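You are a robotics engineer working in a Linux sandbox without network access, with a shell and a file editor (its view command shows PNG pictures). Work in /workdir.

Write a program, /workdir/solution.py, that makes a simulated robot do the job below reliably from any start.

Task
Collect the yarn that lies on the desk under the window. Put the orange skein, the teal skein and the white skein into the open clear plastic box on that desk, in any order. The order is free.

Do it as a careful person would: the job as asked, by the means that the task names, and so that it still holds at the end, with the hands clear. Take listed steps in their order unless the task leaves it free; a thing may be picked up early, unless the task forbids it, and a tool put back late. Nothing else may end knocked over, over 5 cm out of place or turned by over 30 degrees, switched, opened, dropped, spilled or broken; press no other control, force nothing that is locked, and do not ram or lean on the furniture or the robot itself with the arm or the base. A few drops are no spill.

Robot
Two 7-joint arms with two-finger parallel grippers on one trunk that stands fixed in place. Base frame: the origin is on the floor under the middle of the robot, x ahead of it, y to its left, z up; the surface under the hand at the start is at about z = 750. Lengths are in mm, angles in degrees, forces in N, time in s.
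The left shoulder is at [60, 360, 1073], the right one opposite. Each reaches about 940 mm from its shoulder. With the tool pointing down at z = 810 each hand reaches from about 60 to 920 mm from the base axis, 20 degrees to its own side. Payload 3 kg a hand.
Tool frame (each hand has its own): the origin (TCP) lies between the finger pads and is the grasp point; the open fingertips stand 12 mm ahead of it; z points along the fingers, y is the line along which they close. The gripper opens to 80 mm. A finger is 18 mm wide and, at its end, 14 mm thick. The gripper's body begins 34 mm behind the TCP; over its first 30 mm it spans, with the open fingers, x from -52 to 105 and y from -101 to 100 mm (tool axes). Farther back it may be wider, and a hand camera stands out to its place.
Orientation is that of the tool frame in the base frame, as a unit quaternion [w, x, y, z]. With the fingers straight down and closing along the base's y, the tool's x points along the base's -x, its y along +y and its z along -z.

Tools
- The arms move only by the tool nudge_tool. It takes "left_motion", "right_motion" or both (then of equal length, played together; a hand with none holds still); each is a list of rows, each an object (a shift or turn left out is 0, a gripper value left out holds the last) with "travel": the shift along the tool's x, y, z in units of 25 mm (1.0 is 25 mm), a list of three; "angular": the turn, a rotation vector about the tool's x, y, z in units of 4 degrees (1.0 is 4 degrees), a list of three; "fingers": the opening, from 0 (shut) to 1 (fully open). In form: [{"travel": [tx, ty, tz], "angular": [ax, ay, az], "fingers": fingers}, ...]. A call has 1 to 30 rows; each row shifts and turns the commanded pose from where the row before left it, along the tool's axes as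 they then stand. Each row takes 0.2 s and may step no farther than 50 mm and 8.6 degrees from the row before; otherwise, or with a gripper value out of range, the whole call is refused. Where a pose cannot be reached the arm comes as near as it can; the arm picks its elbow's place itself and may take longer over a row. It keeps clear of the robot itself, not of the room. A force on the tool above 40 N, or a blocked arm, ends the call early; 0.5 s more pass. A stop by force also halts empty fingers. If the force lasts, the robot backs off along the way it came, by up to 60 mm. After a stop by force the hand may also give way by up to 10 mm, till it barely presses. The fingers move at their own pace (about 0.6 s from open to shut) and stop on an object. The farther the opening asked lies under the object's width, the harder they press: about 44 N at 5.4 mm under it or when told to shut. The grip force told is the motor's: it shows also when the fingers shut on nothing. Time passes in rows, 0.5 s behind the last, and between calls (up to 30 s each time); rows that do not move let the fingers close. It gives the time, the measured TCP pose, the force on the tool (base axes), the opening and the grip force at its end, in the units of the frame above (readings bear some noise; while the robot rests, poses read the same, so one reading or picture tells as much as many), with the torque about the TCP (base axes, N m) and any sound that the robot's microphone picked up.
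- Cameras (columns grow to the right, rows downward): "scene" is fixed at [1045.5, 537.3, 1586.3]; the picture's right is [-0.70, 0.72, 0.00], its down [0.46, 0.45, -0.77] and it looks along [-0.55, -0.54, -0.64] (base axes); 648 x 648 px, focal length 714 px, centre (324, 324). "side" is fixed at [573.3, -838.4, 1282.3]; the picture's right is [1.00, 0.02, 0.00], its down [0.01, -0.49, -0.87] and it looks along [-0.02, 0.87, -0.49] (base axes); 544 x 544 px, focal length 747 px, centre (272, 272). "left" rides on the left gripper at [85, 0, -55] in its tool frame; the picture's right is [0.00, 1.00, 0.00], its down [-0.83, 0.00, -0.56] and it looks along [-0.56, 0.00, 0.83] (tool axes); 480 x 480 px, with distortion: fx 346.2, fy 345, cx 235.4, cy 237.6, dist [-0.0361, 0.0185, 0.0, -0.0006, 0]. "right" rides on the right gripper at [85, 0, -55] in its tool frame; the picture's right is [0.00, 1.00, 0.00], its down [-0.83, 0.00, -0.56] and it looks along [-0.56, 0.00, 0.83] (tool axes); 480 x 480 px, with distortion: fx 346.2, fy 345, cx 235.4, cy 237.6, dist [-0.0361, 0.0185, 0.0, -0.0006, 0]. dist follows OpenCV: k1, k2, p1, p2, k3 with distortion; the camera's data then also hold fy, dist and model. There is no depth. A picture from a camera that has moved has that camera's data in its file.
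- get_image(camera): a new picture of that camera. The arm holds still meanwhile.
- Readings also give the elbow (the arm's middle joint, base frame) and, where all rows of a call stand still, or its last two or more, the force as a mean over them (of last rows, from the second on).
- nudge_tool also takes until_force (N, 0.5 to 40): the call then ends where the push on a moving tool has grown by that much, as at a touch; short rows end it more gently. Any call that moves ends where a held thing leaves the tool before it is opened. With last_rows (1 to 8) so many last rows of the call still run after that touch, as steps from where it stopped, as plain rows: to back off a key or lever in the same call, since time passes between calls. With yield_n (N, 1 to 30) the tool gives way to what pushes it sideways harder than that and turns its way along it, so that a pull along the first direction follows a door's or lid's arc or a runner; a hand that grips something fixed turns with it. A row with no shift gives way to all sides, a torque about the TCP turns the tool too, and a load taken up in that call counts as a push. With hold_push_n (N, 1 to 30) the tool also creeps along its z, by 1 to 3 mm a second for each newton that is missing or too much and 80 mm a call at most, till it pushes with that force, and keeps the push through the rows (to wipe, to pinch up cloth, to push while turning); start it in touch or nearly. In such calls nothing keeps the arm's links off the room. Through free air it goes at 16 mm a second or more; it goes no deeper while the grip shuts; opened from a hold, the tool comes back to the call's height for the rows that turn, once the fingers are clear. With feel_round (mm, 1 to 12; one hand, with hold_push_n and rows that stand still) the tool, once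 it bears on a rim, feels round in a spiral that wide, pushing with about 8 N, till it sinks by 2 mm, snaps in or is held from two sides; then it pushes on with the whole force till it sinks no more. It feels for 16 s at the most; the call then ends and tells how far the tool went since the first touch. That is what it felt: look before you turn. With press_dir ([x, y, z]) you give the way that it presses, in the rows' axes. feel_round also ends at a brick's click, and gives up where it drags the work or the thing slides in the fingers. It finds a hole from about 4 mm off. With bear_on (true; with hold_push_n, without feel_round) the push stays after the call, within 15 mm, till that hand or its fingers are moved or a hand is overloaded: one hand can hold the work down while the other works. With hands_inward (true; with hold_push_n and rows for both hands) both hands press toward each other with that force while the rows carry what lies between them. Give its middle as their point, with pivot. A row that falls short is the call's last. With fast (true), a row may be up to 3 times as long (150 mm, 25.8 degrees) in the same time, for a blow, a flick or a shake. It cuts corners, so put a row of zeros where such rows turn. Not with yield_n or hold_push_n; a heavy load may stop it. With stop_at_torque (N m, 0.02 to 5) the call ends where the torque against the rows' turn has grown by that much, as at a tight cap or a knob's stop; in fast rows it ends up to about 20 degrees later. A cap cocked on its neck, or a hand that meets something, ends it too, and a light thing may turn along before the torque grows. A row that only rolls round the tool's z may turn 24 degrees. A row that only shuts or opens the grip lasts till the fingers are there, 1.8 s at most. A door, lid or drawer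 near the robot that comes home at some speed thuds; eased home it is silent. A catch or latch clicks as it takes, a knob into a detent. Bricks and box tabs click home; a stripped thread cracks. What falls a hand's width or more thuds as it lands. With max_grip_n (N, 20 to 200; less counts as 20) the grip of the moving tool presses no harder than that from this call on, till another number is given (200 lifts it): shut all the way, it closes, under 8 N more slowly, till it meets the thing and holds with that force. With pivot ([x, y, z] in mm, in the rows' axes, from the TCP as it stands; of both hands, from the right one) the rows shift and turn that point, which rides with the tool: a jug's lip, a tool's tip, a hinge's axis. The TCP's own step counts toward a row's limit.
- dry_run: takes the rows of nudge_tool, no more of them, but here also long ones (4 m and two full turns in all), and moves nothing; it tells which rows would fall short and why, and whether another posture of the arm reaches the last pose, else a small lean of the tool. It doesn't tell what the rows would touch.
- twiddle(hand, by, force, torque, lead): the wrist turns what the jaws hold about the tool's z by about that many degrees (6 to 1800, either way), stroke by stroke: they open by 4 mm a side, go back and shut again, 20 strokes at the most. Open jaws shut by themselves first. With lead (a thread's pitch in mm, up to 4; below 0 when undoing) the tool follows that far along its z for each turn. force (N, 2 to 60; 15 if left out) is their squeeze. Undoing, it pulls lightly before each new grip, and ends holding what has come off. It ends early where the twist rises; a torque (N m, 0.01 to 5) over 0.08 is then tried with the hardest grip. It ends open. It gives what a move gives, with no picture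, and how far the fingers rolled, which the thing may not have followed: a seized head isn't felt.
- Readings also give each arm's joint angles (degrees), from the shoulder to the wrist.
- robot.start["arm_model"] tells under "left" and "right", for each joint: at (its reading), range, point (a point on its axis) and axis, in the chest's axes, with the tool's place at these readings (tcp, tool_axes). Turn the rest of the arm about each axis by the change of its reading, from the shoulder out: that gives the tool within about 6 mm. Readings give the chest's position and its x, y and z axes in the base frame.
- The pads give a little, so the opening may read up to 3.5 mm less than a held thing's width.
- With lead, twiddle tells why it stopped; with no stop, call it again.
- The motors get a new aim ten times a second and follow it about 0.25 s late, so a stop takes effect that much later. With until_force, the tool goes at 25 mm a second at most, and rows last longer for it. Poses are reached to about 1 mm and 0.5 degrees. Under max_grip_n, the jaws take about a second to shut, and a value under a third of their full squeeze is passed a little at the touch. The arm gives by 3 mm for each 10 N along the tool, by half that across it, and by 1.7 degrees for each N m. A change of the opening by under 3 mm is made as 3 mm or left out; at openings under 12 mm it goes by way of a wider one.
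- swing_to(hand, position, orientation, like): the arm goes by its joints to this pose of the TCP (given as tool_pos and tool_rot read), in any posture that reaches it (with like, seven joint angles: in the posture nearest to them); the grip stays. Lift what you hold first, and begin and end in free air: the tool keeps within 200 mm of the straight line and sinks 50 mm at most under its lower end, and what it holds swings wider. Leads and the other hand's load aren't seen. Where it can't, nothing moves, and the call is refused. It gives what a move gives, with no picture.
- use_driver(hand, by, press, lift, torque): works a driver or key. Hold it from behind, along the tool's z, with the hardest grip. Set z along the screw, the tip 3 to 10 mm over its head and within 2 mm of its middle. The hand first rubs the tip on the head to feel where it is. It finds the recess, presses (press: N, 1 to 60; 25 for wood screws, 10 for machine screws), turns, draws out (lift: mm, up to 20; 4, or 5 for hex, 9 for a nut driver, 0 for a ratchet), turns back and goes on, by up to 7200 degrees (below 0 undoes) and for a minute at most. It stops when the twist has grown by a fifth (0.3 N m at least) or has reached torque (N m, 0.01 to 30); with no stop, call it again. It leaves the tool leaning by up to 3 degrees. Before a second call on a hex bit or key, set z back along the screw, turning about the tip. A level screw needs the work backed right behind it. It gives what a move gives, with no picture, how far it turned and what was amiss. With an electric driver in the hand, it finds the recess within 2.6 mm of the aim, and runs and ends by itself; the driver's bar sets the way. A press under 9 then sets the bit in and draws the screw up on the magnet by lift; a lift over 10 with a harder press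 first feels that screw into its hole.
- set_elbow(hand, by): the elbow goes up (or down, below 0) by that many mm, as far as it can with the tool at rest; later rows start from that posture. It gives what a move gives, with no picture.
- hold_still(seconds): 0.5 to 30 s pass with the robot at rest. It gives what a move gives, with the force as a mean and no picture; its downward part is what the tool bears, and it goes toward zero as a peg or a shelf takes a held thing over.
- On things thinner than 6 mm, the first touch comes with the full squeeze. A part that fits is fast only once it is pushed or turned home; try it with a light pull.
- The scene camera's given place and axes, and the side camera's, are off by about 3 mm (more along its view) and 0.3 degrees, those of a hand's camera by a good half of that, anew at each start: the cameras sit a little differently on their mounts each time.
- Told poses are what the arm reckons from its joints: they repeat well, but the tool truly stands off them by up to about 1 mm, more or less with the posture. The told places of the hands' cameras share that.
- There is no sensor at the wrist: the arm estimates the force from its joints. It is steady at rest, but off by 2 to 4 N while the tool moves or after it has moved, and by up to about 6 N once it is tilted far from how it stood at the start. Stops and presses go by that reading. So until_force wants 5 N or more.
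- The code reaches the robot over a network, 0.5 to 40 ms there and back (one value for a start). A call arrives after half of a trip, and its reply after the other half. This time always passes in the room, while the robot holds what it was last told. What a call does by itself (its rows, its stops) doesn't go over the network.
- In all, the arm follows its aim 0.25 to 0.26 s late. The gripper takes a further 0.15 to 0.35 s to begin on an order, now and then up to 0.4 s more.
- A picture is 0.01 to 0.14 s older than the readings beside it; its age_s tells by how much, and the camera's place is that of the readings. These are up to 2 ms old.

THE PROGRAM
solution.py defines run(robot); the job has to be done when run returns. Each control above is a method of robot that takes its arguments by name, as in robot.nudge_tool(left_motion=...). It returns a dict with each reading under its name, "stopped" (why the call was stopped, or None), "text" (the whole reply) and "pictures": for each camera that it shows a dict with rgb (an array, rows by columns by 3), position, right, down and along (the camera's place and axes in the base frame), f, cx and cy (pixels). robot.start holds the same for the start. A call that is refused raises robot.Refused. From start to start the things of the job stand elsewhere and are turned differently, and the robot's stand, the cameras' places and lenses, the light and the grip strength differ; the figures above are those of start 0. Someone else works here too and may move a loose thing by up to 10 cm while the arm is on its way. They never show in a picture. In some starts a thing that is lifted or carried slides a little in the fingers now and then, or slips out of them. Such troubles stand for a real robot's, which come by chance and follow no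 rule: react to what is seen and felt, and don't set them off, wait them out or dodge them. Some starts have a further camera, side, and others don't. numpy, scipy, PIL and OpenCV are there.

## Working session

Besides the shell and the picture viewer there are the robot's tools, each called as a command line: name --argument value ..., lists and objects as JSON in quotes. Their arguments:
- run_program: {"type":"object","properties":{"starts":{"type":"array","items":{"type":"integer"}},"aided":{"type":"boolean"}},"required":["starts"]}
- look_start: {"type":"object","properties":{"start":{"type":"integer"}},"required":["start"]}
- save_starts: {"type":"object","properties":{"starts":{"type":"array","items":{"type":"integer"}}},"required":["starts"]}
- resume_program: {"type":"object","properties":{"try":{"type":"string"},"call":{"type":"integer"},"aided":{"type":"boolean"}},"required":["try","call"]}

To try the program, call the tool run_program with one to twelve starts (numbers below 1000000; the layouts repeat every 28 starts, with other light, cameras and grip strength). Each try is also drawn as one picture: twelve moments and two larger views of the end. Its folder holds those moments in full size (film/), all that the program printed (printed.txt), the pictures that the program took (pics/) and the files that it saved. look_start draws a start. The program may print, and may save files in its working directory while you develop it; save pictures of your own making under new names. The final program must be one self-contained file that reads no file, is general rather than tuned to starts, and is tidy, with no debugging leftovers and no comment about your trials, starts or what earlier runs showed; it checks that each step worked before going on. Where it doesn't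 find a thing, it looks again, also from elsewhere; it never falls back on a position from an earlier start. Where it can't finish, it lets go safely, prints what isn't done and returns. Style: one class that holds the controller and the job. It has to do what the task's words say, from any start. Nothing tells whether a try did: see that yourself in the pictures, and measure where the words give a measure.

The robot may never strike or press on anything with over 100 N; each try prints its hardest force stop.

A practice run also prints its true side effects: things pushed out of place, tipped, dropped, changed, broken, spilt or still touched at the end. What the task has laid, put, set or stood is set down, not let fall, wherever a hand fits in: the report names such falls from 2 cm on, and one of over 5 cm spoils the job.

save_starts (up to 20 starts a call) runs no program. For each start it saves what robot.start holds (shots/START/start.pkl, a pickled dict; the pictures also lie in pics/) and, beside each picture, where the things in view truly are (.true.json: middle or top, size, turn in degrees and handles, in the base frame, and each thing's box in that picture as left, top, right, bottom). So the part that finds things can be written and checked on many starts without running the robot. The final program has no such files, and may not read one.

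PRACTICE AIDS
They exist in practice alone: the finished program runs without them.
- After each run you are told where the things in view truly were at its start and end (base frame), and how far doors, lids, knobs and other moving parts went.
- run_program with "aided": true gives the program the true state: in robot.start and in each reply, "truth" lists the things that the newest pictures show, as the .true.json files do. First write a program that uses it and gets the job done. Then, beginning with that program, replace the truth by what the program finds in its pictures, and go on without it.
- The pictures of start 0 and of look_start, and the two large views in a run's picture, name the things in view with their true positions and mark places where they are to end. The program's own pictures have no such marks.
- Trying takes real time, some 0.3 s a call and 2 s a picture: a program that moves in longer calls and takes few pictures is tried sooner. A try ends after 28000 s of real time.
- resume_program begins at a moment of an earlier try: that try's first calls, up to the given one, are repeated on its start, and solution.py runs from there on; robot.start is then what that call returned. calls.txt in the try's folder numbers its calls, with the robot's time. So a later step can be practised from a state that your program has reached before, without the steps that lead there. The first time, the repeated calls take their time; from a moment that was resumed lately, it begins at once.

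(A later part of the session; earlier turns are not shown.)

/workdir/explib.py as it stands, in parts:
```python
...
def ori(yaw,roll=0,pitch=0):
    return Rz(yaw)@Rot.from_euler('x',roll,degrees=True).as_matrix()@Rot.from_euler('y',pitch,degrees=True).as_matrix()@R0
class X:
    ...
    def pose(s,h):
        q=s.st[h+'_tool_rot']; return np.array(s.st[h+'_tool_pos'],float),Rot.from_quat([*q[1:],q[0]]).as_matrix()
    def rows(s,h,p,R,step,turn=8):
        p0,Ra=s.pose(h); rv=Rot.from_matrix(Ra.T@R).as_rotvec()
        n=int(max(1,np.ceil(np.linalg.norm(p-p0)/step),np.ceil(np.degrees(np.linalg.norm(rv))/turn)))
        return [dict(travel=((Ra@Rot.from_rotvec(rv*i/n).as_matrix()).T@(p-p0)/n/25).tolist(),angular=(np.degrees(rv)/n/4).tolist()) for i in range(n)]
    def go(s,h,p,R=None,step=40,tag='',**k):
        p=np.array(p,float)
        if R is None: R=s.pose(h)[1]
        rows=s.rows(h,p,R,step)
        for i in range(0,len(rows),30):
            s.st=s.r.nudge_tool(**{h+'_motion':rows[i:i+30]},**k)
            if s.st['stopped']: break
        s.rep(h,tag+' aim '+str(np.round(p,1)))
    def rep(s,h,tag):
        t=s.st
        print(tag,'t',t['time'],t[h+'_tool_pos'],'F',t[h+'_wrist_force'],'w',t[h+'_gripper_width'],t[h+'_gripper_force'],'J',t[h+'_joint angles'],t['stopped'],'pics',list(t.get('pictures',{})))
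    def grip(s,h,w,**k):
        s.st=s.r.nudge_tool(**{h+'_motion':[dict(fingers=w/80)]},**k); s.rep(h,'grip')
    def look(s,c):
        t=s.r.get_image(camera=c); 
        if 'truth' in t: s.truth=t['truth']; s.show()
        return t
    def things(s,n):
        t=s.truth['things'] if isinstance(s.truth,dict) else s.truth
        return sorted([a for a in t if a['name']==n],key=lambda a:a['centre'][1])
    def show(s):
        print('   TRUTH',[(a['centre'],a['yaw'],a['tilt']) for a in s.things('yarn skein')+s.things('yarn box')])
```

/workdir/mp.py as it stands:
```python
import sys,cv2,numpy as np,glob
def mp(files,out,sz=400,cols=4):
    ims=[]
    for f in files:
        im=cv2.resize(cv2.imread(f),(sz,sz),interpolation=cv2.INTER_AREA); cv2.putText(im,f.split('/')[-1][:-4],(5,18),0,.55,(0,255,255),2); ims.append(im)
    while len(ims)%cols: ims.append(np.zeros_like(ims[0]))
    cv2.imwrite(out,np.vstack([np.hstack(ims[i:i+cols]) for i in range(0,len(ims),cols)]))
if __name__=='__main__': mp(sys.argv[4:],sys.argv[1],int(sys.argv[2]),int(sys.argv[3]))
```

View /workdir/v/a.png

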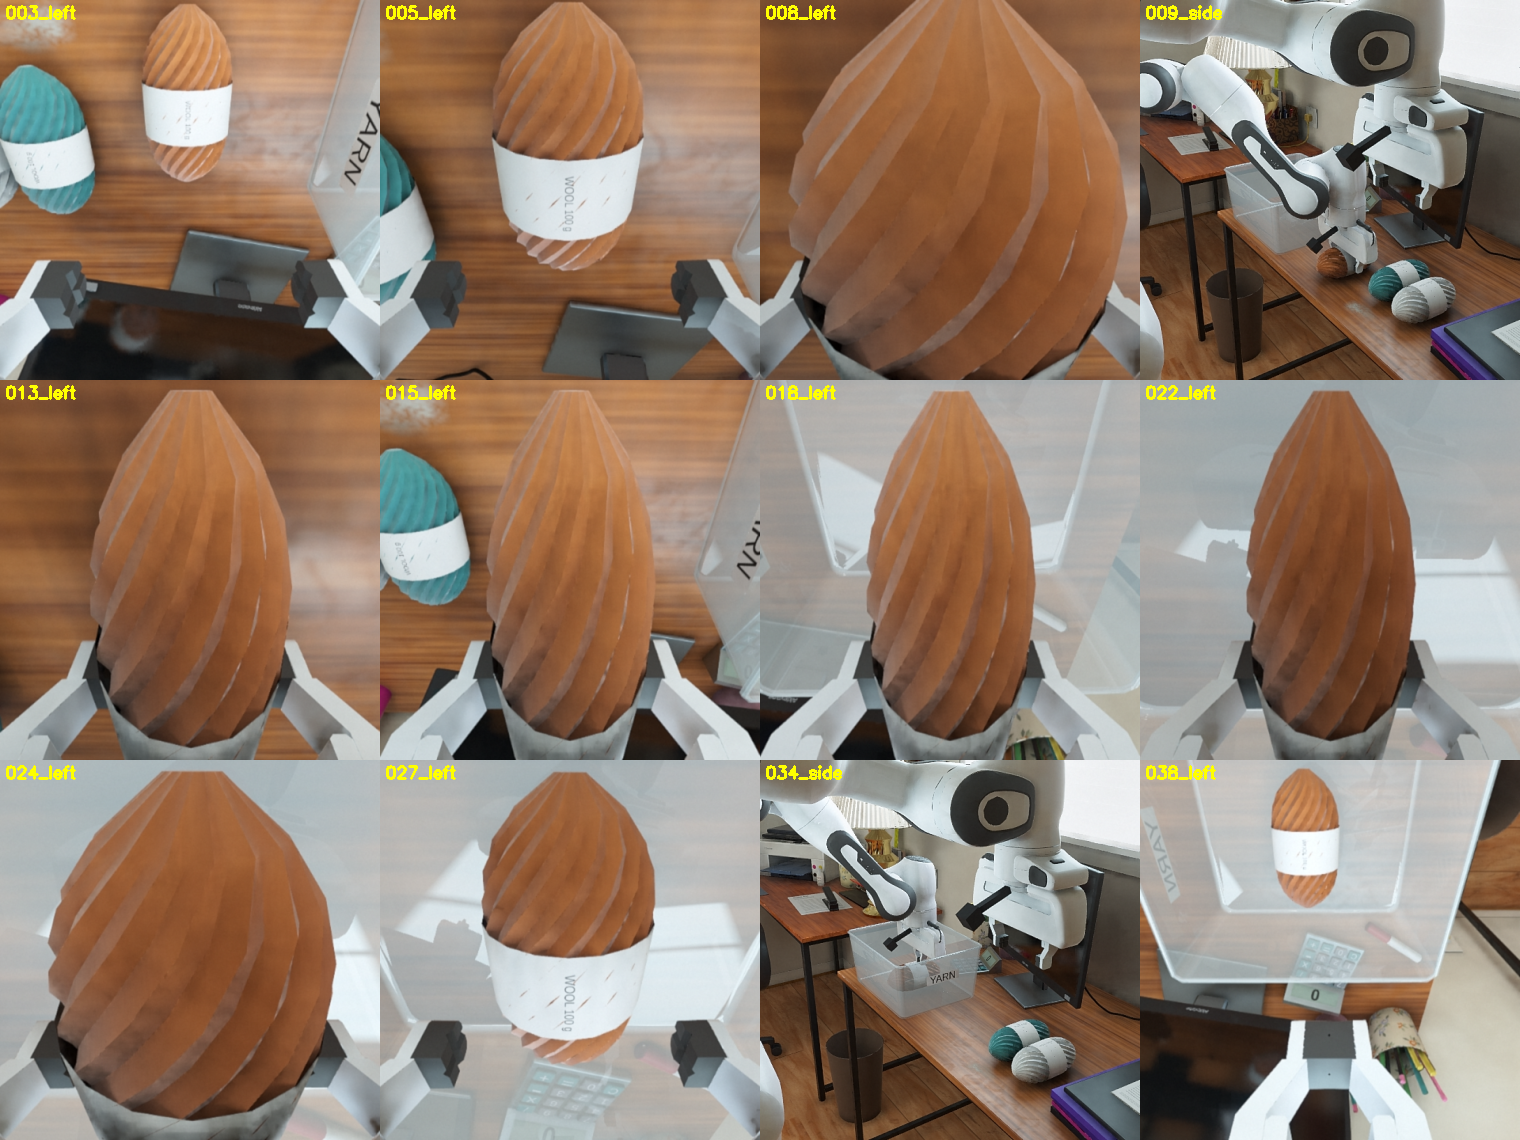

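```bash
cd /workdir; sed -i "s/,'J',t\[h+'_joint angles'\],t\['stopped'\],'pics',list(t.get('pictures',{})))/,(t['stopped'] or '')[:90])/" explib.py
cat explib.py > solution.py; cat >> solution.py <<'E'
def run(robot):
    x=X(robot); x.show()
    L='left'
    x.go('right',[480,-400,1150],ori(0))
    sk=x.things('yarn skein')[-1]; c=np.array(sk['centre']); b=np.array(x.things('yarn box')[0]['centre'])
    x.go(L,[c[0],c[1],1000],ori(0))
    x.go(L,[c[0],c[1],850],ori(0))
    x.go(L,[c[0],c[1],800],ori(0),step=10)
    for w in (68,62,56,50):
        x.grip(L,w); x.st=robot.hold_still(seconds=0.5); x.rep(L,'held')
    x.go(L,[c[0],c[1],980],ori(0)); x.look(L)
    x.go(L,[b[0],b[1]+34,980],ori(0))
    x.go(L,[b[0],b[1]+34,815],ori(0))
    x.go(L,[b[0],b[1]+34,795],ori(0),step=2,until_force=5,tag='floor'); x.look(L)
    x.grip(L,80)
    x.go(L,[b[0],b[1]+34,860],ori(0))
    x.go(L,[b[0],b[1]-30,860],ori(0)); x.grip(L,0);x.look(L)
    x.go(L,[b[0],b[1]-30,800],ori(0),step=15)
    for dy in (0,35):
        x.go(L,[b[0],b[1]+dy,800],ori(0),step=6);x.look(L)
    for w in (15,30,45,60,75):
        x.grip(L,w);x.look(L)
    x.grip(L,0)
    x.go(L,[b[0],b[1],800],ori(0),step=6);x.look(L)
    x.go(L,[b[0],b[1],1000],ori(0)); x.grip(L,80); x.look(L)
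    sk=x.things('yarn skein')[1]; c=np.array(sk['centre'])
    H='right'
    x.go(L,[550,400,1100],ori(0))
    x.go(H,[c[0],c[1],1000],ori(0))
    x.go(H,[c[0],c[1],850],ori(0))
    x.go(H,[c[0],c[1],797],ori(0),step=3,until_force=6); x.look(H)
    x.grip(H,50)
    x.go(H,[c[0],c[1],860],ori(0)); x.look(H)
    x.go(H,[650,-20,860],ori(0))
    x.go(H,[650,-20,797],ori(0),step=10); x.grip(H,80); x.look(H)
    x.go(H,[650,-20,900],ori(0))
    R=ori(0,35); z=R[:,2]; c=np.array([650,-20,787.])
    x.go(H,c-120*z,R); x.look(H)
    x.go(H,c-40*z,R); x.look(H)
    x.go(H,c-12*z,R,step=2,until_force=6); x.look('side'); x.look('scene')
    x.grip(H,50); x.look(H)
    x.go(H,c-12*z+[0,0,80],R); x.look(H)
    x.go(H,c+[0,0,80],ori(0)); x.look(H)
    x.go(H,c+[0,0,0],ori(0),step=3,until_force=5); x.grip(H,80)
    x.go(H,c+[0,0,100],ori(0)); x.look(H)
E
```

```text
(no output)
```

run_program --starts '[20]' --aided true

```text
start 20: the program ran to its end; ended at 76 s after 74 calls; force stops 2, the hardest at 104 N; side effects: yarn box was pushed out of place; picture: runs/004_start20/film.png
truly, at the start (base frame, mm): yarn skein middle [700.0, -250.0, 787.0], turned 0.0 degrees; yarn box middle [670.0, 290.0, 830.0], turned 0.0 degrees; yarn skein middle [660.0, -13.0, 787.0], turned 0.0 degrees; yarn skein middle [707.0, -161.0, 787.0], turned 180.0 degrees; webcam shutter middle [913.0, 78.0, 1173.0], slid to 0.0 (shut 0.0, open 22.0); sale computer middle [964.0, 66.0, 967.0], turned -103.0 degrees
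truly, at the end (base frame, mm): yarn skein middle [700.0, -250.0, 787.0], turned 0.0 degrees; yarn box middle [679.0, 277.0, 80.0], turned 54.0 degrees; yarn skein middle [674.0, 423.0, 787.0], turned -1.0 degrees; yarn skein middle [709.0, -169.0, 787.0], turned 180.0 degrees; sale computer power button middle [875.0, -139.0, 839.0], slid to -0.0 (shut 0.0, open 2.0); sale computer middle [964.0, 66.0, 967.0], turned -103.0 degrees; calculator plus key middle [841.0, 268.0, 764.0], slid to -0.0 (shut 0.0, open 2.0); calculator minus key middle [863.0, 260.0, 764.0], slid to -0.0 (shut 0.0, open 2.0); calculator times key middle [885.0, 252.0, 764.0], slid to -0.0 (shut 0.0, open 2.0); calculator slash key middle [906.0, 245.0, 764.0], slid to -0.0 (shut 0.0, open 2.0); calculator equals key middle [850.0, 292.0, 764.0], slid to -0.0 (shut 0.0, open 2.0); calculator three key middle [872.0, 284.0, 764.0], slid to -0.0 (shut 0.0, open 2.0); webcam shutter middle [913.0, 78.0, 1173.0], slid to 0.0 (shut 0.0, open 22.0); calculator six key middle [893.0, 276.0, 764.0], slid to -0.0 (shut 0.0, open 2.0); calculator nine key middle [915.0, 268.0, 764.0], slid to -0.0 (shut 0.0, open 2.0); calculator zero key middle [859.0, 315.0, 764.0], slid to -0.0 (shut 0.0, open 2.0)
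truly, parts that move: webcam shutter slides from 0 (shut) to 22 (open) mm: 0 at the start, 0 to 0 on the way, 0 at the end; sale computer power button slides from 0 (shut) to 2 (open) mm: -0 at the start, -0 to -0 on the way, -0 at the end; calculator plus key slides from 0 (shut) to 2 (open) mm: -0 at the start, -0 to -0 on the way, -0 at the end; calculator minus key slides from 0 (shut) to 2 (open) mm: -0 at the start, -0 to -0 on the way, -0 at the end; calculator times key slides from 0 (shut) to 2 (open) mm: -0 at the start, -0 to -0 on the way, -0 at the end; calculator slash key slides from 0 (shut) to 2 (open) mm: -0 at the start, -0 to -0 on the way, -0 at the end; calculator equals key slides from 0 (shut) to 2 (open) mm: -0 at the start, -0 to -0 on the way, -0 at the end; calculator three key slides from 0 (shut) to 2 (open) mm: -0 at the start, -0 to -0 on the way, -0 at the end
.0 [649.3, -21.1, 861.0] F [-0.6, 1.0, 0.1] w 50.0 0.0 
 aim [650. -20. 797.] t 55.7 [650.6, -19.2, 797.7] F [-0.7, 0.7, 0.8] w 50.0 0.0 
grip t 56.8 [650.5, -19.2, 797.6] F [-0.5, 0.8, 0.8] w 80.0 0.0 
   TRUTH [([700.0, -250.0, 787.0], 0.0, 0), ([708.0, -170.0, 787.0], 180.0, 0), ([674.0, 423.0, 787.0], -1.0, 0), ([679.0, 277.0, 80.0], 54.0, 0)]
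 aim [650. -20. 900.] t 58.0 [649.6, -20.0, 899.2] F [0.3, 0.1, -0.3] w 80.0 0.1 
 aim [650.  -88.8 885.3] t 60.3 [649.9, -88.9, 886.0] F [0.6, 0.6, 0.0] w 80.0 0.0 
   TRUTH [([700.0, -250.0, 787.0], 0.0, 0), ([708.0, -170.0, 787.0], 180.0, 0), ([674.0, 423.0, 787.0], -1.0, 0), ([679.0, 277.0, 80.0], 54.0, 0)]
 aim [650.  -42.9 819.8] t 61.4 [650.7, -61.9, 849.8] F [-0.1, 1.1, 0.3] w 80.0 0.0 stopped in row 3 (right hand): the force on the tool passed its limit at 104 N (the readin
   TRUTH [([700.0, -250.0, 787.0], 0.0, 0), ([708.0, -169.0, 787.0], 180.0, 0), ([674.0, 423.0, 787.0], -1.0, 0), ([679.0, 277.0, 80.0], 54.0, 0)]
 aim [650.  -26.9 796.8] t 62.9 [651.9, -59.5, 847.2] F [1.3, 1.8, 1.5] w 80.0 0.2 stopped in row 5 (right hand): the force on the tool passed its limit at 56 N (the reading
   TRUTH [([700.0, -250.0, 787.0], 0.0, 0), ([709.0, -170.0, 787.0], 180.0, 0), ([674.0, 423.0, 787.0], -1.0, 0), ([679.0, 277.0, 80.0], 54.0, 0)]
   TRUTH [([700.0, -250.0, 787.0], 0.0, 0), ([709.0, -170.0, 787.0], 180.0, 0), ([674.0, 423.0, 787.0], -1.0, 0), ([679.0, 277.0, 80.0], 54.0, 0)]
grip t 64.1 [651.6, -59.4, 847.4] F [0.2, 1.6, 2.5] w 50.0 0.1 
   TRUTH [([700.0, -250.0, 787.0], 0.0, 0), ([709.0, -169.0, 787.0], 180.0, 0), ([674.0, 423.0, 787.0], -1.0, 0), ([679.0, 277.0, 80.0], 54.0, 0)]
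 aim [650.  -26.9 876.8] t 65.1 [649.7, -27.1, 876.2] F [0.4, 1.8, -0.5] w 50.0 0.1 
   TRUTH [([700.0, -250.0, 787.0], 0.0, 0), ([709.0, -169.0, 787.0], 180.0, 0), ([674.0, 423.0, 787.0], -1.0, 0), ([679.0, 277.0, 80.0], 54.0, 0)]
 aim [650. -20. 867.] t 66.6 [650.4, -20.2, 866.8] F [-0.5, -0.4, 1.2] w 50.0 0.2 
   TRUTH [([700.0, -250.0, 787.0], 0.0, 0), ([709.0, -169.0, 787.0], 180.0, 0), ([674.0, 423.0, 787.0], -1.0, 0), ([679.0, 277.0, 80.0], 54.0, 0)]
 aim [650. -20. 787.] t 73.3 [650.2, -20.1, 785.7] F [0.0, 0.5, 0.9] w 50.0 0.0 
grip t 74.5 [650.3, -20.4, 785.7] F [-0.1, 0.6, 0.7] w 80.0 0.0 
 aim [650. -20. 887.] t 75.6 [650.2, -20.1, 886.7] F [0.5, 0.1, 0.0] w 80.0 0.1 
   TRUTH [([700.0, -250.0, 787.0], 0.0, 0), ([709.0, -169.0, 787.0], 180.0, 0), ([674.0, 423.0, 787.0], -1.0, 0), ([679.0, 277.0, 80.0], 54.0, 0)]
```

```bash
cd /workdir; cat runs/004_start20/printed.txt | head -56 | sed 's/\.0,/,/g; s/\.0\]/]/g; s/(\[700, -250, 787\], 0, 0), //' | cut -c1-170; cd runs/004_start20/pics; ls *left.png | tr '\n' ' '; python3 /workdir/mp.py /workdir/v/a.png 300 5 $(ls *left.png | sed -n 2,13p) $(ls *right.png | sed -n 2,4p)
```

```text
   TRUTH [([707, -161, 787], 180, 0), ([660, -13, 787], 0, 0), ([670, 290, 830], 0, 0)]
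 aim [ 480. -400. 1150.] t 1.4 [479.7, -399.7, 1149.9] F [0.5, 1.2, 0.1] w 80.0 0.1 
 aim [ 660.  -13. 1000.] t 3.5 [659.9, -13, 1000.6] F [-0.5, 0.6, 0.7] w 80.0 0.0 
 aim [660. -13. 850.] t 4.8 [660, -13.8, 850.2] F [-1, 0.6, -0.7] w 80.0 0.0 
 aim [660. -13. 800.] t 6.5 [659.2, -13.5, 799.6] F [-1, 0.7, -0.3] w 80.0 0.1 
grip t 7.6 [659.3, -12.8, 799.6] F [-1.3, 0.2, 1.1] w 67.0 3.0 stopped in row 1 (left hand): the held thing left the tool; the commanded pose is now the 
held t 8.6 [659.2, -12.8, 799.4] F [-1.8, 0.3, -1.1] w 66.2 1.3 
grip t 9.7 [659.2, -12.8, 799.4] F [-1.5, 0.3, -0.9] w 59.4 3.1 stopped in row 1 (left hand): the held thing left the tool; the commanded pose is now the 
held t 10.7 [659.2, -12.8, 799.6] F [-1.7, 0.2, -0.2] w 60.7 5.3 
grip t 11.7 [659.3, -13, 800] F [-2, 1.1, 1.5] w 55.9 5.8 stopped in row 1 (left hand): the held thing left the tool; the commanded pose is now the 
held t 12.7 [659.2, -12.9, 799.9] F [-1.7, 1, -0.8] w 55.6 4.8 
grip t 13.8 [659.5, -13, 801.1] F [-0.9, -0.4, 0.6] w 50.4 8.4 stopped in row 1 (left hand): the held thing left the tool; the commanded pose is now the 
held t 14.8 [659.4, -13.1, 800.8] F [-0.8, 0, 1] w 52.6 6.9 
 aim [660. -13. 980.] t 16.1 [660, -12.7, 911] F [-1.9, -0.9, -0.4] w 51.4 4.7 stopped in row 4 (left hand): the held thing left the tool; the commanded pose is now the 
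   TRUTH [([707, -161, 787], 180, 0), ([662, -12, 877], 0, 1), ([670, 290, 830], 0, 0)]
 aim [670. 324. 980.] t 18.5 [669.8, 324.4, 980] F [0.3, -0.4, -0.7] w 51.0 7.2 
 aim [670. 324. 815.] t 20.0 [672.1, 323.8, 820] F [-3.4, 1.3, 6] w 51.5 8.7 
floor aim [670. 324. 795.] t 20.7 [672.1, 323.8, 819.9] F [-0.2, 0.7, 1.1] w 51.2 8.2 stopped in row 1 (left hand): the force on the tool changed by as much as was asked;
   TRUTH [([707, -161, 787], 180, 0), ([673, 324, 788], 0, 0), ([680, 275, 87], 54, 2)]
grip t 22.0 [671.3, 323.6, 820] F [-0.4, -0.7, -0.8] w 80.0 0.1 
 aim [670. 324. 860.] t 22.9 [670.4, 323.8, 859.7] F [-0.3, -0.1, 0.9] w 80.0 0.0 
 aim [670. 260. 860.] t 23.9 [670.1, 261.1, 859.7] F [-1.6, 1.7, -0.2] w 80.0 0.0 
grip t 25.2 [669.9, 260.1, 859.8] F [-1.4, 1, -0.4] w 0.0 24.5 
   TRUTH [([707, -161, 787], 180, 0), ([672, 323, 787], 0, 0), ([679, 277, 80], 54, 0)]
 aim [670. 260. 800.] t 26.6 [669.8, 260.2, 800.2] F [-0.3, 1.3, -0.7] w 0.0 23.5 
 aim [670. 290. 800.] t 28.1 [669.9, 290.7, 800.5] F [0.1, -0.8, -0.9] w 0.0 24.5 
   TRUTH [([707, -161, 787], 180, 0), ([672, 350, 787], 0, 0), ([679, 277, 80], 54, 0)]
 aim [670. 325. 800.] t 29.8 [669.4, 324.6, 800.2] F [-0.4, -1.3, 0.7] w 0.0 24.4 
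   TRUTH [([707, -161, 787], 180, 0), ([673, 385, 787], -1, 0), ([679, 277, 80], 54, 0)]
grip t 31.0 [669.7, 323.8, 800.2] F [-0.6, -0.8, 0.4] w 14.9 0.1 
   TRUTH [([707, -161, 787], 180, 0), ([673, 392, 787], 0, 0), ([679, 277, 80], 54, 0)]
grip t 32.1 [669.7, 324.3, 800.3] F [-0.3, -0.9, 0.3] w 29.9 0.1 
   TRUTH [([707, -161, 787], 180, 0), ([673, 401, 787], 0, 0), ([679, 277, 80], 54, 0)]
grip t 33.3 [669.7, 324.3, 799.9] F [-0.5, -0.8, 1.2] w 44.8 0.1 
   TRUTH [([707, -161, 787], 180, 0), ([674, 408, 787], -1, 0), ([679, 277, 80], 54, 0)]
grip t 34.4 [669.9, 324.4, 799.8] F [-1.4, -0.6, 0.8] w 59.8 0.0 
   TRUTH [([707, -161, 787], 180, 0), ([674, 416, 787], -1, 0), ([679, 277, 80], 54, 0)]
grip t 35.6 [669.9, 324.2, 799.8] F [-1.5, -1.1, 1] w 74.6 0.0 
   TRUTH [([707, -161, 787], 180, 0), ([674, 423, 787], -1, 0), ([679, 277, 80], 54, 0)]
grip t 37.1 [669.9, 324.4, 799.8] F [-1.6, -0.6, 0.8] w 0.0 23.6 
 aim [670. 290. 800.] t 38.9 [669.8, 290.6, 800.3] F [0.7, -1.1, 0.4] w 0.0 24.2 
   TRUTH [([707, -161, 787], 180, 0), ([674, 423, 787], -1, 0), ([679, 277, 80], 54, 0)]
 aim [ 670.  290. 1000.] t 40.4 [669.1, 290.6, 999.7] F [-0.4, 0.1, -1.5] w 0.0 23.8 
grip t 41.7 [669, 290.6, 999.5] F [-0.4, 0.3, -0.7] w 79.9 0.1 
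   TRUTH [([707, -161, 787], 180, 0), ([674, 423, 787], -1, 0), ([679, 277, 80], 54, 0)]
 aim [ 550.  400. 1100.] t 43.3 [549, 399.1, 1100.1] F [0, 0.4, 0.4] w 79.9 0.0 
 aim [ 707. -161. 1000.] t 45.8 [706.2, -160.6, 1000.4] F [-1.1, -0.1, 1.3] w 80.0 0.1 
 aim [ 707. -161.  850.] t 47.1 [708.1, -160.3, 850] F [0.3, 0.8, 0.5] w 80.0 0.0 
 aim [ 707. -161.  797.] t 49.1 [707.3, -160.3, 836.4] F [0.4, 1.4, 0.5] w 80.0 0.1 stopped in row 7 (right hand): the force on the tool changed by as much as was asked; 
   TRUTH [([707, -161, 787], 180, 0), ([674, 423, 787], -1, 0), ([679, 277, 80], 54, 0)]
grip t 50.2 [707.2, -160, 836.8] F [0.1, 1.6, 1.6] w 50.2 0.1 
 aim [ 707. -161.  860.] t 50.9 [707.4, -161.4, 859.1] F [-1.2, 1, 0.8] w 50.0 0.0 
   TRUTH [([708, -170, 787], 180, 0), ([674, 423, 787], -1, 0), ([679, 277, 80], 54, 0)]
 aim [650. -20. 860.] t 53.0 [649.3, -21.1, 861] F [-0.6, 1, 0.1] w 50.0 0.0 
 aim [650. -20. 797.] t 55.7 [650.6, -19.2, 797.7] F [-0.7, 0.7, 0.8] w 50.0 0.0 
grip t 56.8 [650.5, -19.2, 797.6] F [-0.5, 0.8, 0.8] w 80.0 0.0 
000_left.png 016_left.png 021_left.png 027_left.png 030_left.png 033_left.png 035_left.png 037_left.png 039_left.png 041_left.png 044_left.png 047_left.png 051_left.png 
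```

View /workdir/v/a.png

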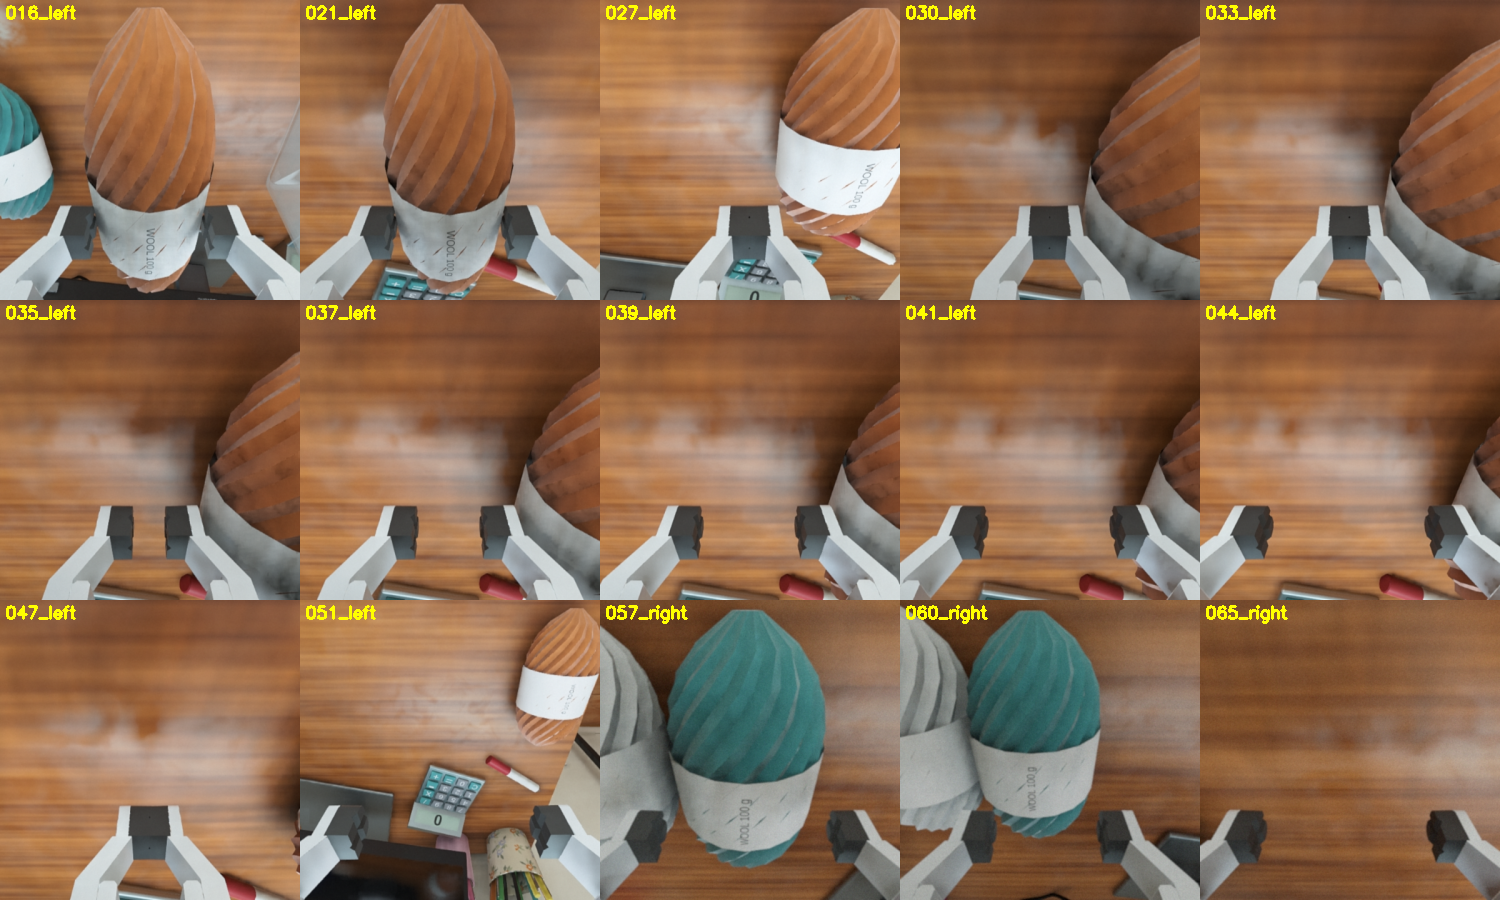

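```bash
cd /workdir; cat explib.py > solution.py; cat >> solution.py <<'E'
def run(robot):
    x=X(robot); x.show()
    L='left'
    x.go('right',[480,-400,1150],ori(0))
    sk=x.things('yarn skein')[-1]; c=np.array(sk['centre']); b=np.array(x.things('yarn box')[0]['centre'])
    x.go(L,[c[0],c[1],1000],ori(0)); x.grip(L,0)
    for dx,dy in [(0,0),(0,-40),(0,-47),(55,0),(82,0),(82,-43),(-80,43)]:
        x.go(L,[c[0]+dx,c[1]+dy,842],ori(0),step=15)
        x.go(L,[c[0]+dx,c[1]+dy,815],ori(0),step=1.2,until_force=5,tag=f'PROBE {dx} {dy}')
        x.go(L,[c[0]+dx,c[1]+dy,845],ori(0),step=15)
    x.look(L)
    sk=x.things('yarn skein')[-1]; c=np.array(sk['centre'])
    x.grip(L,80)
    x.go(L,[c[0],c[1],845],ori(90))
    x.go(L,[c[0],c[1],825],ori(90),step=1.2,until_force=5,tag='PROBE top')
    z=x.pose(L)[0][2]
    x.go(L,[c[0],c[1]-40,z-1.5],ori(90),step=5,tag='PROBE drag');x.look(L)
    x.go(L,[c[0],c[1]+0,z],ori(90),step=5,hold_push_n=4,tag='PROBE drag2');x.look(L)
    x.go(L,[c[0]-20,c[1]+0,z],ori(110),step=3,hold_push_n=6,tag='PROBE drag3');x.look(L)
    x.go(L,[c[0],c[1],860],ori(110));x.look(L)
    sk=x.things('yarn skein')[-1]; c=np.array(sk['centre']); a=(sk['yaw']+90)%180-90
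    x.go(L,[c[0],c[1],850],ori(a))
    x.go(L,[c[0],c[1],797],ori(a),step=3,until_force=5,tag='PROBE down')
    x.grip(L,0)
    for i in range(3):
        x.st=robot.hold_still(seconds=0.5); x.rep(L,'PROBE held')
    x.go(L,[c[0],c[1],980],ori(a),step=20,tag='PROBE lift'); x.look(L)
    x.go(L,[b[0],b[1]+34,980],ori(0),step=20)
    x.go(L,[b[0],b[1]+34,815],ori(0),step=20)
    x.go(L,[b[0],b[1]+34,795],ori(0),step=1.2,until_force=5,tag='PROBE floor'); x.look(L)
    x.grip(L,80)
    x.go(L,[b[0],b[1]+34,860],ori(0))
    x.go(L,[b[0],b[1]-34,860],ori(0)); x.grip(L,0);x.look(L)
    x.go(L,[b[0],b[1]-34,800],ori(0),step=15)
    x.go(L,[b[0],b[1]+34,800],ori(0),step=6);x.look(L)
    for w in (15,30,45):
        x.grip(L,w);x.look(L)
    x.grip(L,0)
    x.go(L,[b[0],b[1],800],ori(0),step=6)
    x.go(L,[b[0],b[1],1000],ori(0)); x.grip(L,80); x.look(L)
E
```

```text
(no output)
```

run_program --starts '[20]' --aided true

```text
start 20: the program ran to its end; ended at 97 s after 67 calls; force stops 0; side effects: none; picture: runs/005_start20/film.png
truly, at the start (base frame, mm): yarn skein middle [700.0, -250.0, 787.0], turned 0.0 degrees; yarn box middle [670.0, 290.0, 830.0], turned 0.0 degrees; yarn skein middle [660.0, -13.0, 787.0], turned 0.0 degrees; yarn skein middle [707.0, -161.0, 787.0], turned 180.0 degrees; webcam shutter middle [913.0, 78.0, 1173.0], slid to 0.0 (shut 0.0, open 22.0); sale computer middle [964.0, 66.0, 967.0], turned -103.0 degrees
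truly, at the end (base frame, mm): yarn skein middle [700.0, -250.0, 787.0], turned 0.0 degrees; yarn box middle [670.0, 298.0, 830.0], turned 0.0 degrees; yarn skein middle [672.0, 407.0, 791.0], turned 0.0 degrees; yarn skein middle [707.0, -161.0, 787.0], turned 180.0 degrees; calculator plus key middle [841.0, 268.0, 764.0], slid to -0.0 (shut 0.0, open 2.0); calculator equals key middle [850.0, 292.0, 764.0], slid to -0.0 (shut 0.0, open 2.0); calculator zero key middle [859.0, 315.0, 764.0], slid to -0.0 (shut 0.0, open 2.0); calculator minus key middle [863.0, 260.0, 764.0], slid to -0.0 (shut 0.0, open 2.0); calculator three key middle [872.0, 284.0, 764.0], slid to -0.0 (shut 0.0, open 2.0); calculator clear key middle [867.0, 339.0, 764.0], slid to -0.0 (shut 0.0, open 2.0); calculator two key middle [880.0, 307.0, 764.0], slid to -0.0 (shut 0.0, open 2.0); calculator times key middle [885.0, 252.0, 764.0], slid to -0.0 (shut 0.0, open 2.0); calculator one key middle [889.0, 331.0, 764.0], slid to -0.0 (shut 0.0, open 2.0); calculator six key middle [893.0, 276.0, 764.0], slid to -0.0 (shut 0.0, open 2.0); marker middle [850.0, 415.0, 757.0], turned -125.0 degrees; calculator five key middle [902.0, 299.0, 764.0], slid to -0.0 (shut 0.0, open 2.0)
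truly, parts that move: webcam shutter slides from 0 (shut) to 22 (open) mm: 0 at the start, 0 to 0 on the way, 0 at the end; sale computer power button slides from 0 (shut) to 2 (open) mm: -0 at the start, -0 to -0 on the way, -0 at the end; calculator plus key slides from 0 (shut) to 2 (open) mm: -0 at the start, -0 to -0 on the way, -0 at the end; calculator minus key slides from 0 (shut) to 2 (open) mm: -0 at the start, -0 to -0 on the way, -0 at the end; calculator times key slides from 0 (shut) to 2 (open) mm: -0 at the start, -0 to -0 on the way, -0 at the end; calculator slash key slides from 0 (shut) to 2 (open) mm: -0 at the start, -0 to -0 on the way, -0 at the end; calculator equals key slides from 0 (shut) to 2 (open) mm: -0 at the start, -0 to -0 on the way, -0 at the end; calculator three key slides from 0 (shut) to 2 (open) mm: -0 at the start, -0 to -0 on the way, -0 at the end
-1.8] w 40.7 29.2 
   TRUTH [([700.0, -250.0, 787.0], 0.0, 0), ([707.0, -161.0, 787.0], 180.0, 0), ([654.0, 10.0, 969.0], 7.0, 1), ([670.0, 290.0, 830.0], 0.0, 0)]
 aim [670. 324. 980.] t 71.4 [670.2, 323.9, 981.1] F [-0.4, 1.2, -0.8] w 40.7 29.0 
 aim [670. 324. 815.] t 73.7 [669.9, 323.6, 813.9] F [-0.4, 1.5, -0.5] w 40.7 29.2 
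PROBE floor aim [670. 324. 795.] t 77.1 [670.0, 323.4, 801.5] F [-0.8, 0.7, 0.0] w 40.7 28.6 stopped in row 14 (left hand): the force on the tool changed by as much as was asked; the 
   TRUTH [([700.0, -250.0, 787.0], 0.0, 0), ([707.0, -161.0, 787.0], 180.0, 0), ([671.0, 323.0, 792.0], 0.0, 0), ([670.0, 290.0, 830.0], 0.0, 0)]
grip t 78.5 [670.1, 323.4, 801.5] F [-0.5, 1.1, 0.0] w 79.7 0.1 
 aim [670. 324. 860.] t 79.4 [670.1, 323.1, 859.7] F [-1.7, 0.7, -0.3] w 79.7 0.0 
 aim [670. 256. 860.] t 81.1 [670.2, 258.2, 861.0] F [-1.0, 0.1, -1.4] w 79.7 0.0 
grip t 83.3 [670.1, 256.7, 860.4] F [0.0, 0.0, -1.5] w 0.0 24.0 
   TRUTH [([700.0, -250.0, 787.0], 0.0, 0), ([707.0, -161.0, 787.0], 180.0, 0), ([671.0, 323.0, 791.0], 0.0, 0), ([670.0, 290.0, 830.0], 0.0, 0)]
 aim [670. 256. 800.] t 84.9 [669.8, 256.7, 800.1] F [-1.2, 1.2, 0.3] w 0.0 23.9 
 aim [670. 324. 800.] t 87.8 [669.7, 323.2, 800.6] F [-1.8, 0.0, -1.3] w 0.0 24.0 
   TRUTH [([700.0, -250.0, 787.0], 0.0, 0), ([707.0, -161.0, 787.0], 180.0, 0), ([672.0, 383.0, 791.0], 0.0, 0), ([670.0, 290.0, 830.0], 0.0, 0)]
grip t 89.0 [670.2, 323.6, 800.3] F [-1.5, 0.5, -0.6] w 14.9 0.1 
   TRUTH [([700.0, -250.0, 787.0], 0.0, 0), ([707.0, -161.0, 787.0], 180.0, 0), ([672.0, 392.0, 791.0], 0.0, 0), ([670.0, 290.0, 830.0], 0.0, 0)]
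grip t 90.1 [670.2, 323.5, 800.3] F [-1.7, 0.5, -0.7] w 29.9 0.1 
   TRUTH [([700.0, -250.0, 787.0], 0.0, 0), ([707.0, -161.0, 787.0], 180.0, 0), ([672.0, 399.0, 791.0], 0.0, 0), ([670.0, 291.0, 830.0], 0.0, 0)]
grip t 91.1 [670.2, 323.4, 800.4] F [-1.6, -0.4, -1.2] w 44.8 0.1 
   TRUTH [([700.0, -250.0, 787.0], 0.0, 0), ([707.0, -161.0, 787.0], 180.0, 0), ([672.0, 406.0, 792.0], 0.0, 0), ([670.0, 297.0, 830.0], 0.0, 0)]
grip t 92.4 [670.0, 323.4, 800.2] F [-1.4, 1.4, -1.5] w 0.0 22.7 
 aim [670. 290. 800.] t 94.2 [670.3, 290.1, 799.8] F [-1.3, 0.0, -0.4] w 0.0 23.0 
 aim [ 670.  290. 1000.] t 95.9 [670.3, 289.9, 1000.4] F [-1.0, 0.4, -1.4] w 0.0 22.7 
grip t 97.4 [670.6, 290.3, 1000.9] F [0.3, 1.3, -1.6] w 79.9 0.1 
   TRUTH [([700.0, -250.0, 787.0], 0.0, 0), ([707.0, -161.0, 787.0], 180.0, 0), ([672.0, 407.0, 791.0], 0.0, 0), ([670.0, 298.0, 830.0], 0.0, 0)]
```

```bash
cd /workdir; grep -E "PROBE|TRUTH|grip" $(ls -d runs/*|tail -1)/printed.txt | sed 's/\.0,/,/g; s/\.0\]/]/g; s/(\[700, -250, 787\], 0, 0), //; s/(\[707, -161, 787\], 180, 0), //' | cut -c1-150
```

```text
   TRUTH [([660, -13, 787], 0, 0), ([670, 290, 830], 0, 0)]
grip t 5.0 [659.4, -12.9, 1000] F [-1.5, 0.2, -0.3] w 0.0 23.0 
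PROBE 0 0 aim [660. -13. 815.] t 10.9 [660.6, -14, 832.4] F [-0.4, 0.1, 2.3] w 0.0 23.3 stopped in row 13 (left hand): the force on the tool changed b
PROBE 0 -40 aim [660. -53. 815.] t 15.1 [660, -53.9, 835.8] F [-1.8, 1.1, 1.1] w 0.0 22.7 stopped in row 8 (left hand): the force on the tool changed 
PROBE 0 -47 aim [660. -60. 815.] t 18.6 [659.5, -60.8, 837] F [0, -0.2, -0.5] w 0.0 23.2 stopped in row 8 (left hand): the force on the tool changed b
PROBE 55 0 aim [715. -13. 815.] t 22.7 [715.9, -13.5, 837.1] F [0, -0.9, -1] w 0.0 22.6 stopped in row 6 (left hand): the force on the tool changed by
PROBE 82 0 aim [742. -13. 815.] t 26.5 [742.5, -13.9, 836.3] F [-0.3, 0.2, 0.5] w 0.0 22.8 stopped in row 8 (left hand): the force on the tool changed
PROBE 82 -43 aim [742. -56. 815.] t 30.8 [742.4, -56.7, 835.7] F [-1.5, -0.3, 0.2] w 0.0 23.2 stopped in row 9 (left hand): the force on the tool chan
PROBE -80 43 aim [580.  30. 815.] t 37.1 [580.2, 29.6, 835.5] F [-0.7, -0.1, 0.4] w 0.0 22.6 stopped in row 10 (left hand): the force on the tool chan
   TRUTH [([660, -13, 787], 0, 0), ([670, 290, 830], 0, 0)]
grip t 39.2 [580.1, 30.3, 844.2] F [-1.2, 0.4, 0.4] w 79.9 0.1 
PROBE top aim [660. -13. 825.] t 44.8 [660.7, -12.7, 837.2] F [-1.2, -0.1, 0.1] w 79.9 0.1 stopped in row 11 (left hand): the force on the tool change
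PROBE drag aim [660.  -53.  835.7] t 47.2 [659.3, -53.6, 836.2] F [-1.6, -0.8, 2.1] w 79.9 0.0 
   TRUTH [([660, -15, 787], 0, 0), ([670, 290, 830], 0, 0)]
PROBE drag2 aim [660.  -13.  837.2] t 49.6 [661, -12.3, 833.1] F [-1.1, -1.5, 0.6] w 79.8 0.1 
   TRUTH [([662, 7, 785], 0, 0), ([670, 290, 830], 0, 0)]
PROBE drag3 aim [640.  -13.  837.2] t 51.7 [640, -13.6, 831.3] F [-1.1, 1.3, 3.1] w 79.8 0.1 
   TRUTH [([653, 10, 784], 7, 0), ([670, 290, 830], 0, 0)]
   TRUTH [([653, 10, 787], 7, 0), ([670, 290, 830], 0, 0)]
PROBE down aim [653.  10. 797.] t 60.3 [652.7, 9.6, 795.7] F [-0.6, -0.4, -1.7] w 79.9 0.0 
grip t 61.9 [653.4, 9.9, 797.3] F [-2.2, 0.4, 4.3] w 44.9 29.6 
PROBE held t 63.0 [653.3, 10.2, 797.2] F [0.3, 0.3, 3.5] w 40.7 29.3 
PROBE held t 64.0 [653.3, 10.3, 797.2] F [-0.6, 0.7, 2.8] w 40.7 29.3 
PROBE held t 65.0 [653.3, 10.3, 797.2] F [-0.8, 0.4, 2.9] w 40.7 28.8 
PROBE lift aim [653.  10. 980.] t 67.5 [653.2, 9.9, 978.8] F [-1.8, 0.1, -1.8] w 40.7 29.2 
   TRUTH [([654, 10, 969], 7, 1), ([670, 290, 830], 0, 0)]
PROBE floor aim [670. 324. 795.] t 77.1 [670, 323.4, 801.5] F [-0.8, 0.7, 0] w 40.7 28.6 stopped in row 14 (left hand): the force on the tool changed 
   TRUTH [([671, 323, 792], 0, 0), ([670, 290, 830], 0, 0)]
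grip t 78.5 [670.1, 323.4, 801.5] F [-0.5, 1.1, 0] w 79.7 0.1 
grip t 83.3 [670.1, 256.7, 860.4] F [0, 0, -1.5] w 0.0 24.0 
   TRUTH [([671, 323, 791], 0, 0), ([670, 290, 830], 0, 0)]
   TRUTH [([672, 383, 791], 0, 0), ([670, 290, 830], 0, 0)]
grip t 89.0 [670.2, 323.6, 800.3] F [-1.5, 0.5, -0.6] w 14.9 0.1 
   TRUTH [([672, 392, 791], 0, 0), ([670, 290, 830], 0, 0)]
grip t 90.1 [670.2, 323.5, 800.3] F [-1.7, 0.5, -0.7] w 29.9 0.1 
   TRUTH [([672, 399, 791], 0, 0), ([670, 291, 830], 0, 0)]
grip t 91.1 [670.2, 323.4, 800.4] F [-1.6, -0.4, -1.2] w 44.8 0.1 
   TRUTH [([672, 406, 792], 0, 0), ([670, 297, 830], 0, 0)]
grip t 92.4 [670, 323.4, 800.2] F [-1.4, 1.4, -1.5] w 0.0 22.7 
grip t 97.4 [670.6, 290.3, 1000.9] F [0.3, 1.3, -1.6] w 79.9 0.1 
   TRUTH [([672, 407, 791], 0, 0), ([670, 298, 830], 0, 0)]
```

```bash
cd /workdir; cat explib.py > solution.py; cat >> solution.py <<'E'
def run(robot):
    x=X(robot); x.show()
    L='left'
    x.go('right',[480,-400,1150],ori(0))
    def cur():
        x.look(L); return np.array(x.things('yarn skein')[-1]['centre'])
    c=np.array(x.things('yarn skein')[-1]['centre'])
    x.go(L,[c[0],c[1],1000],ori(90)); 
    for w,push,d,step in [(40,8,(0,-40),4),(40,12,(30,0),4),(0,8,(30,-10),4),(60,5,(0,40),2),(40,None,(0,-40),4)]:
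        x.grip(L,w)
        x.go(L,[c[0],c[1],845],ori(90),step=20)
        x.go(L,[c[0],c[1],825],ori(90),step=1.2,until_force=5,tag='PROBE top')
        z=x.pose(L)[0][2]
        if push:
            x.st=robot.nudge_tool(left_motion=[{}]*5,hold_push_n=push); x.rep(L,'PROBE press')
            z=x.pose(L)[0][2]
            x.go(L,[c[0]+d[0],c[1]+d[1],z],ori(90),step=step,hold_push_n=push,tag=f'PROBE drag {w} {push} {d}')
        else:
            x.go(L,[c[0],c[1],z-6],ori(90),step=2,tag='PROBE press')
            p=x.pose(L)[0]
            x.go(L,p+[d[0],d[1],0],ori(90),step=step,tag=f'PROBE drag {w} {push} {d}')
        x.go(L,x.pose(L)[0]+[0,0,40],ori(90),step=20)
        c=cur()
    x.go(L,[600,100,1000],ori(0))
    for p in ([700,-100,800],[700,-130,800],[700,-160,800],[600,-200,800],[600,-240,800],[760,0,800],[760,-40,800]):
        r=robot.dry_run(left_motion=x.rows(L,np.array(p,float),ori(0),1000)); print('PROBE',p,round(np.hypot(p[0]-60,p[1]-360)),r['text'][:200],[k for k in r])
    print(robot.start['arm_model']['left']['at'])
E
```

```text
(no output)
```

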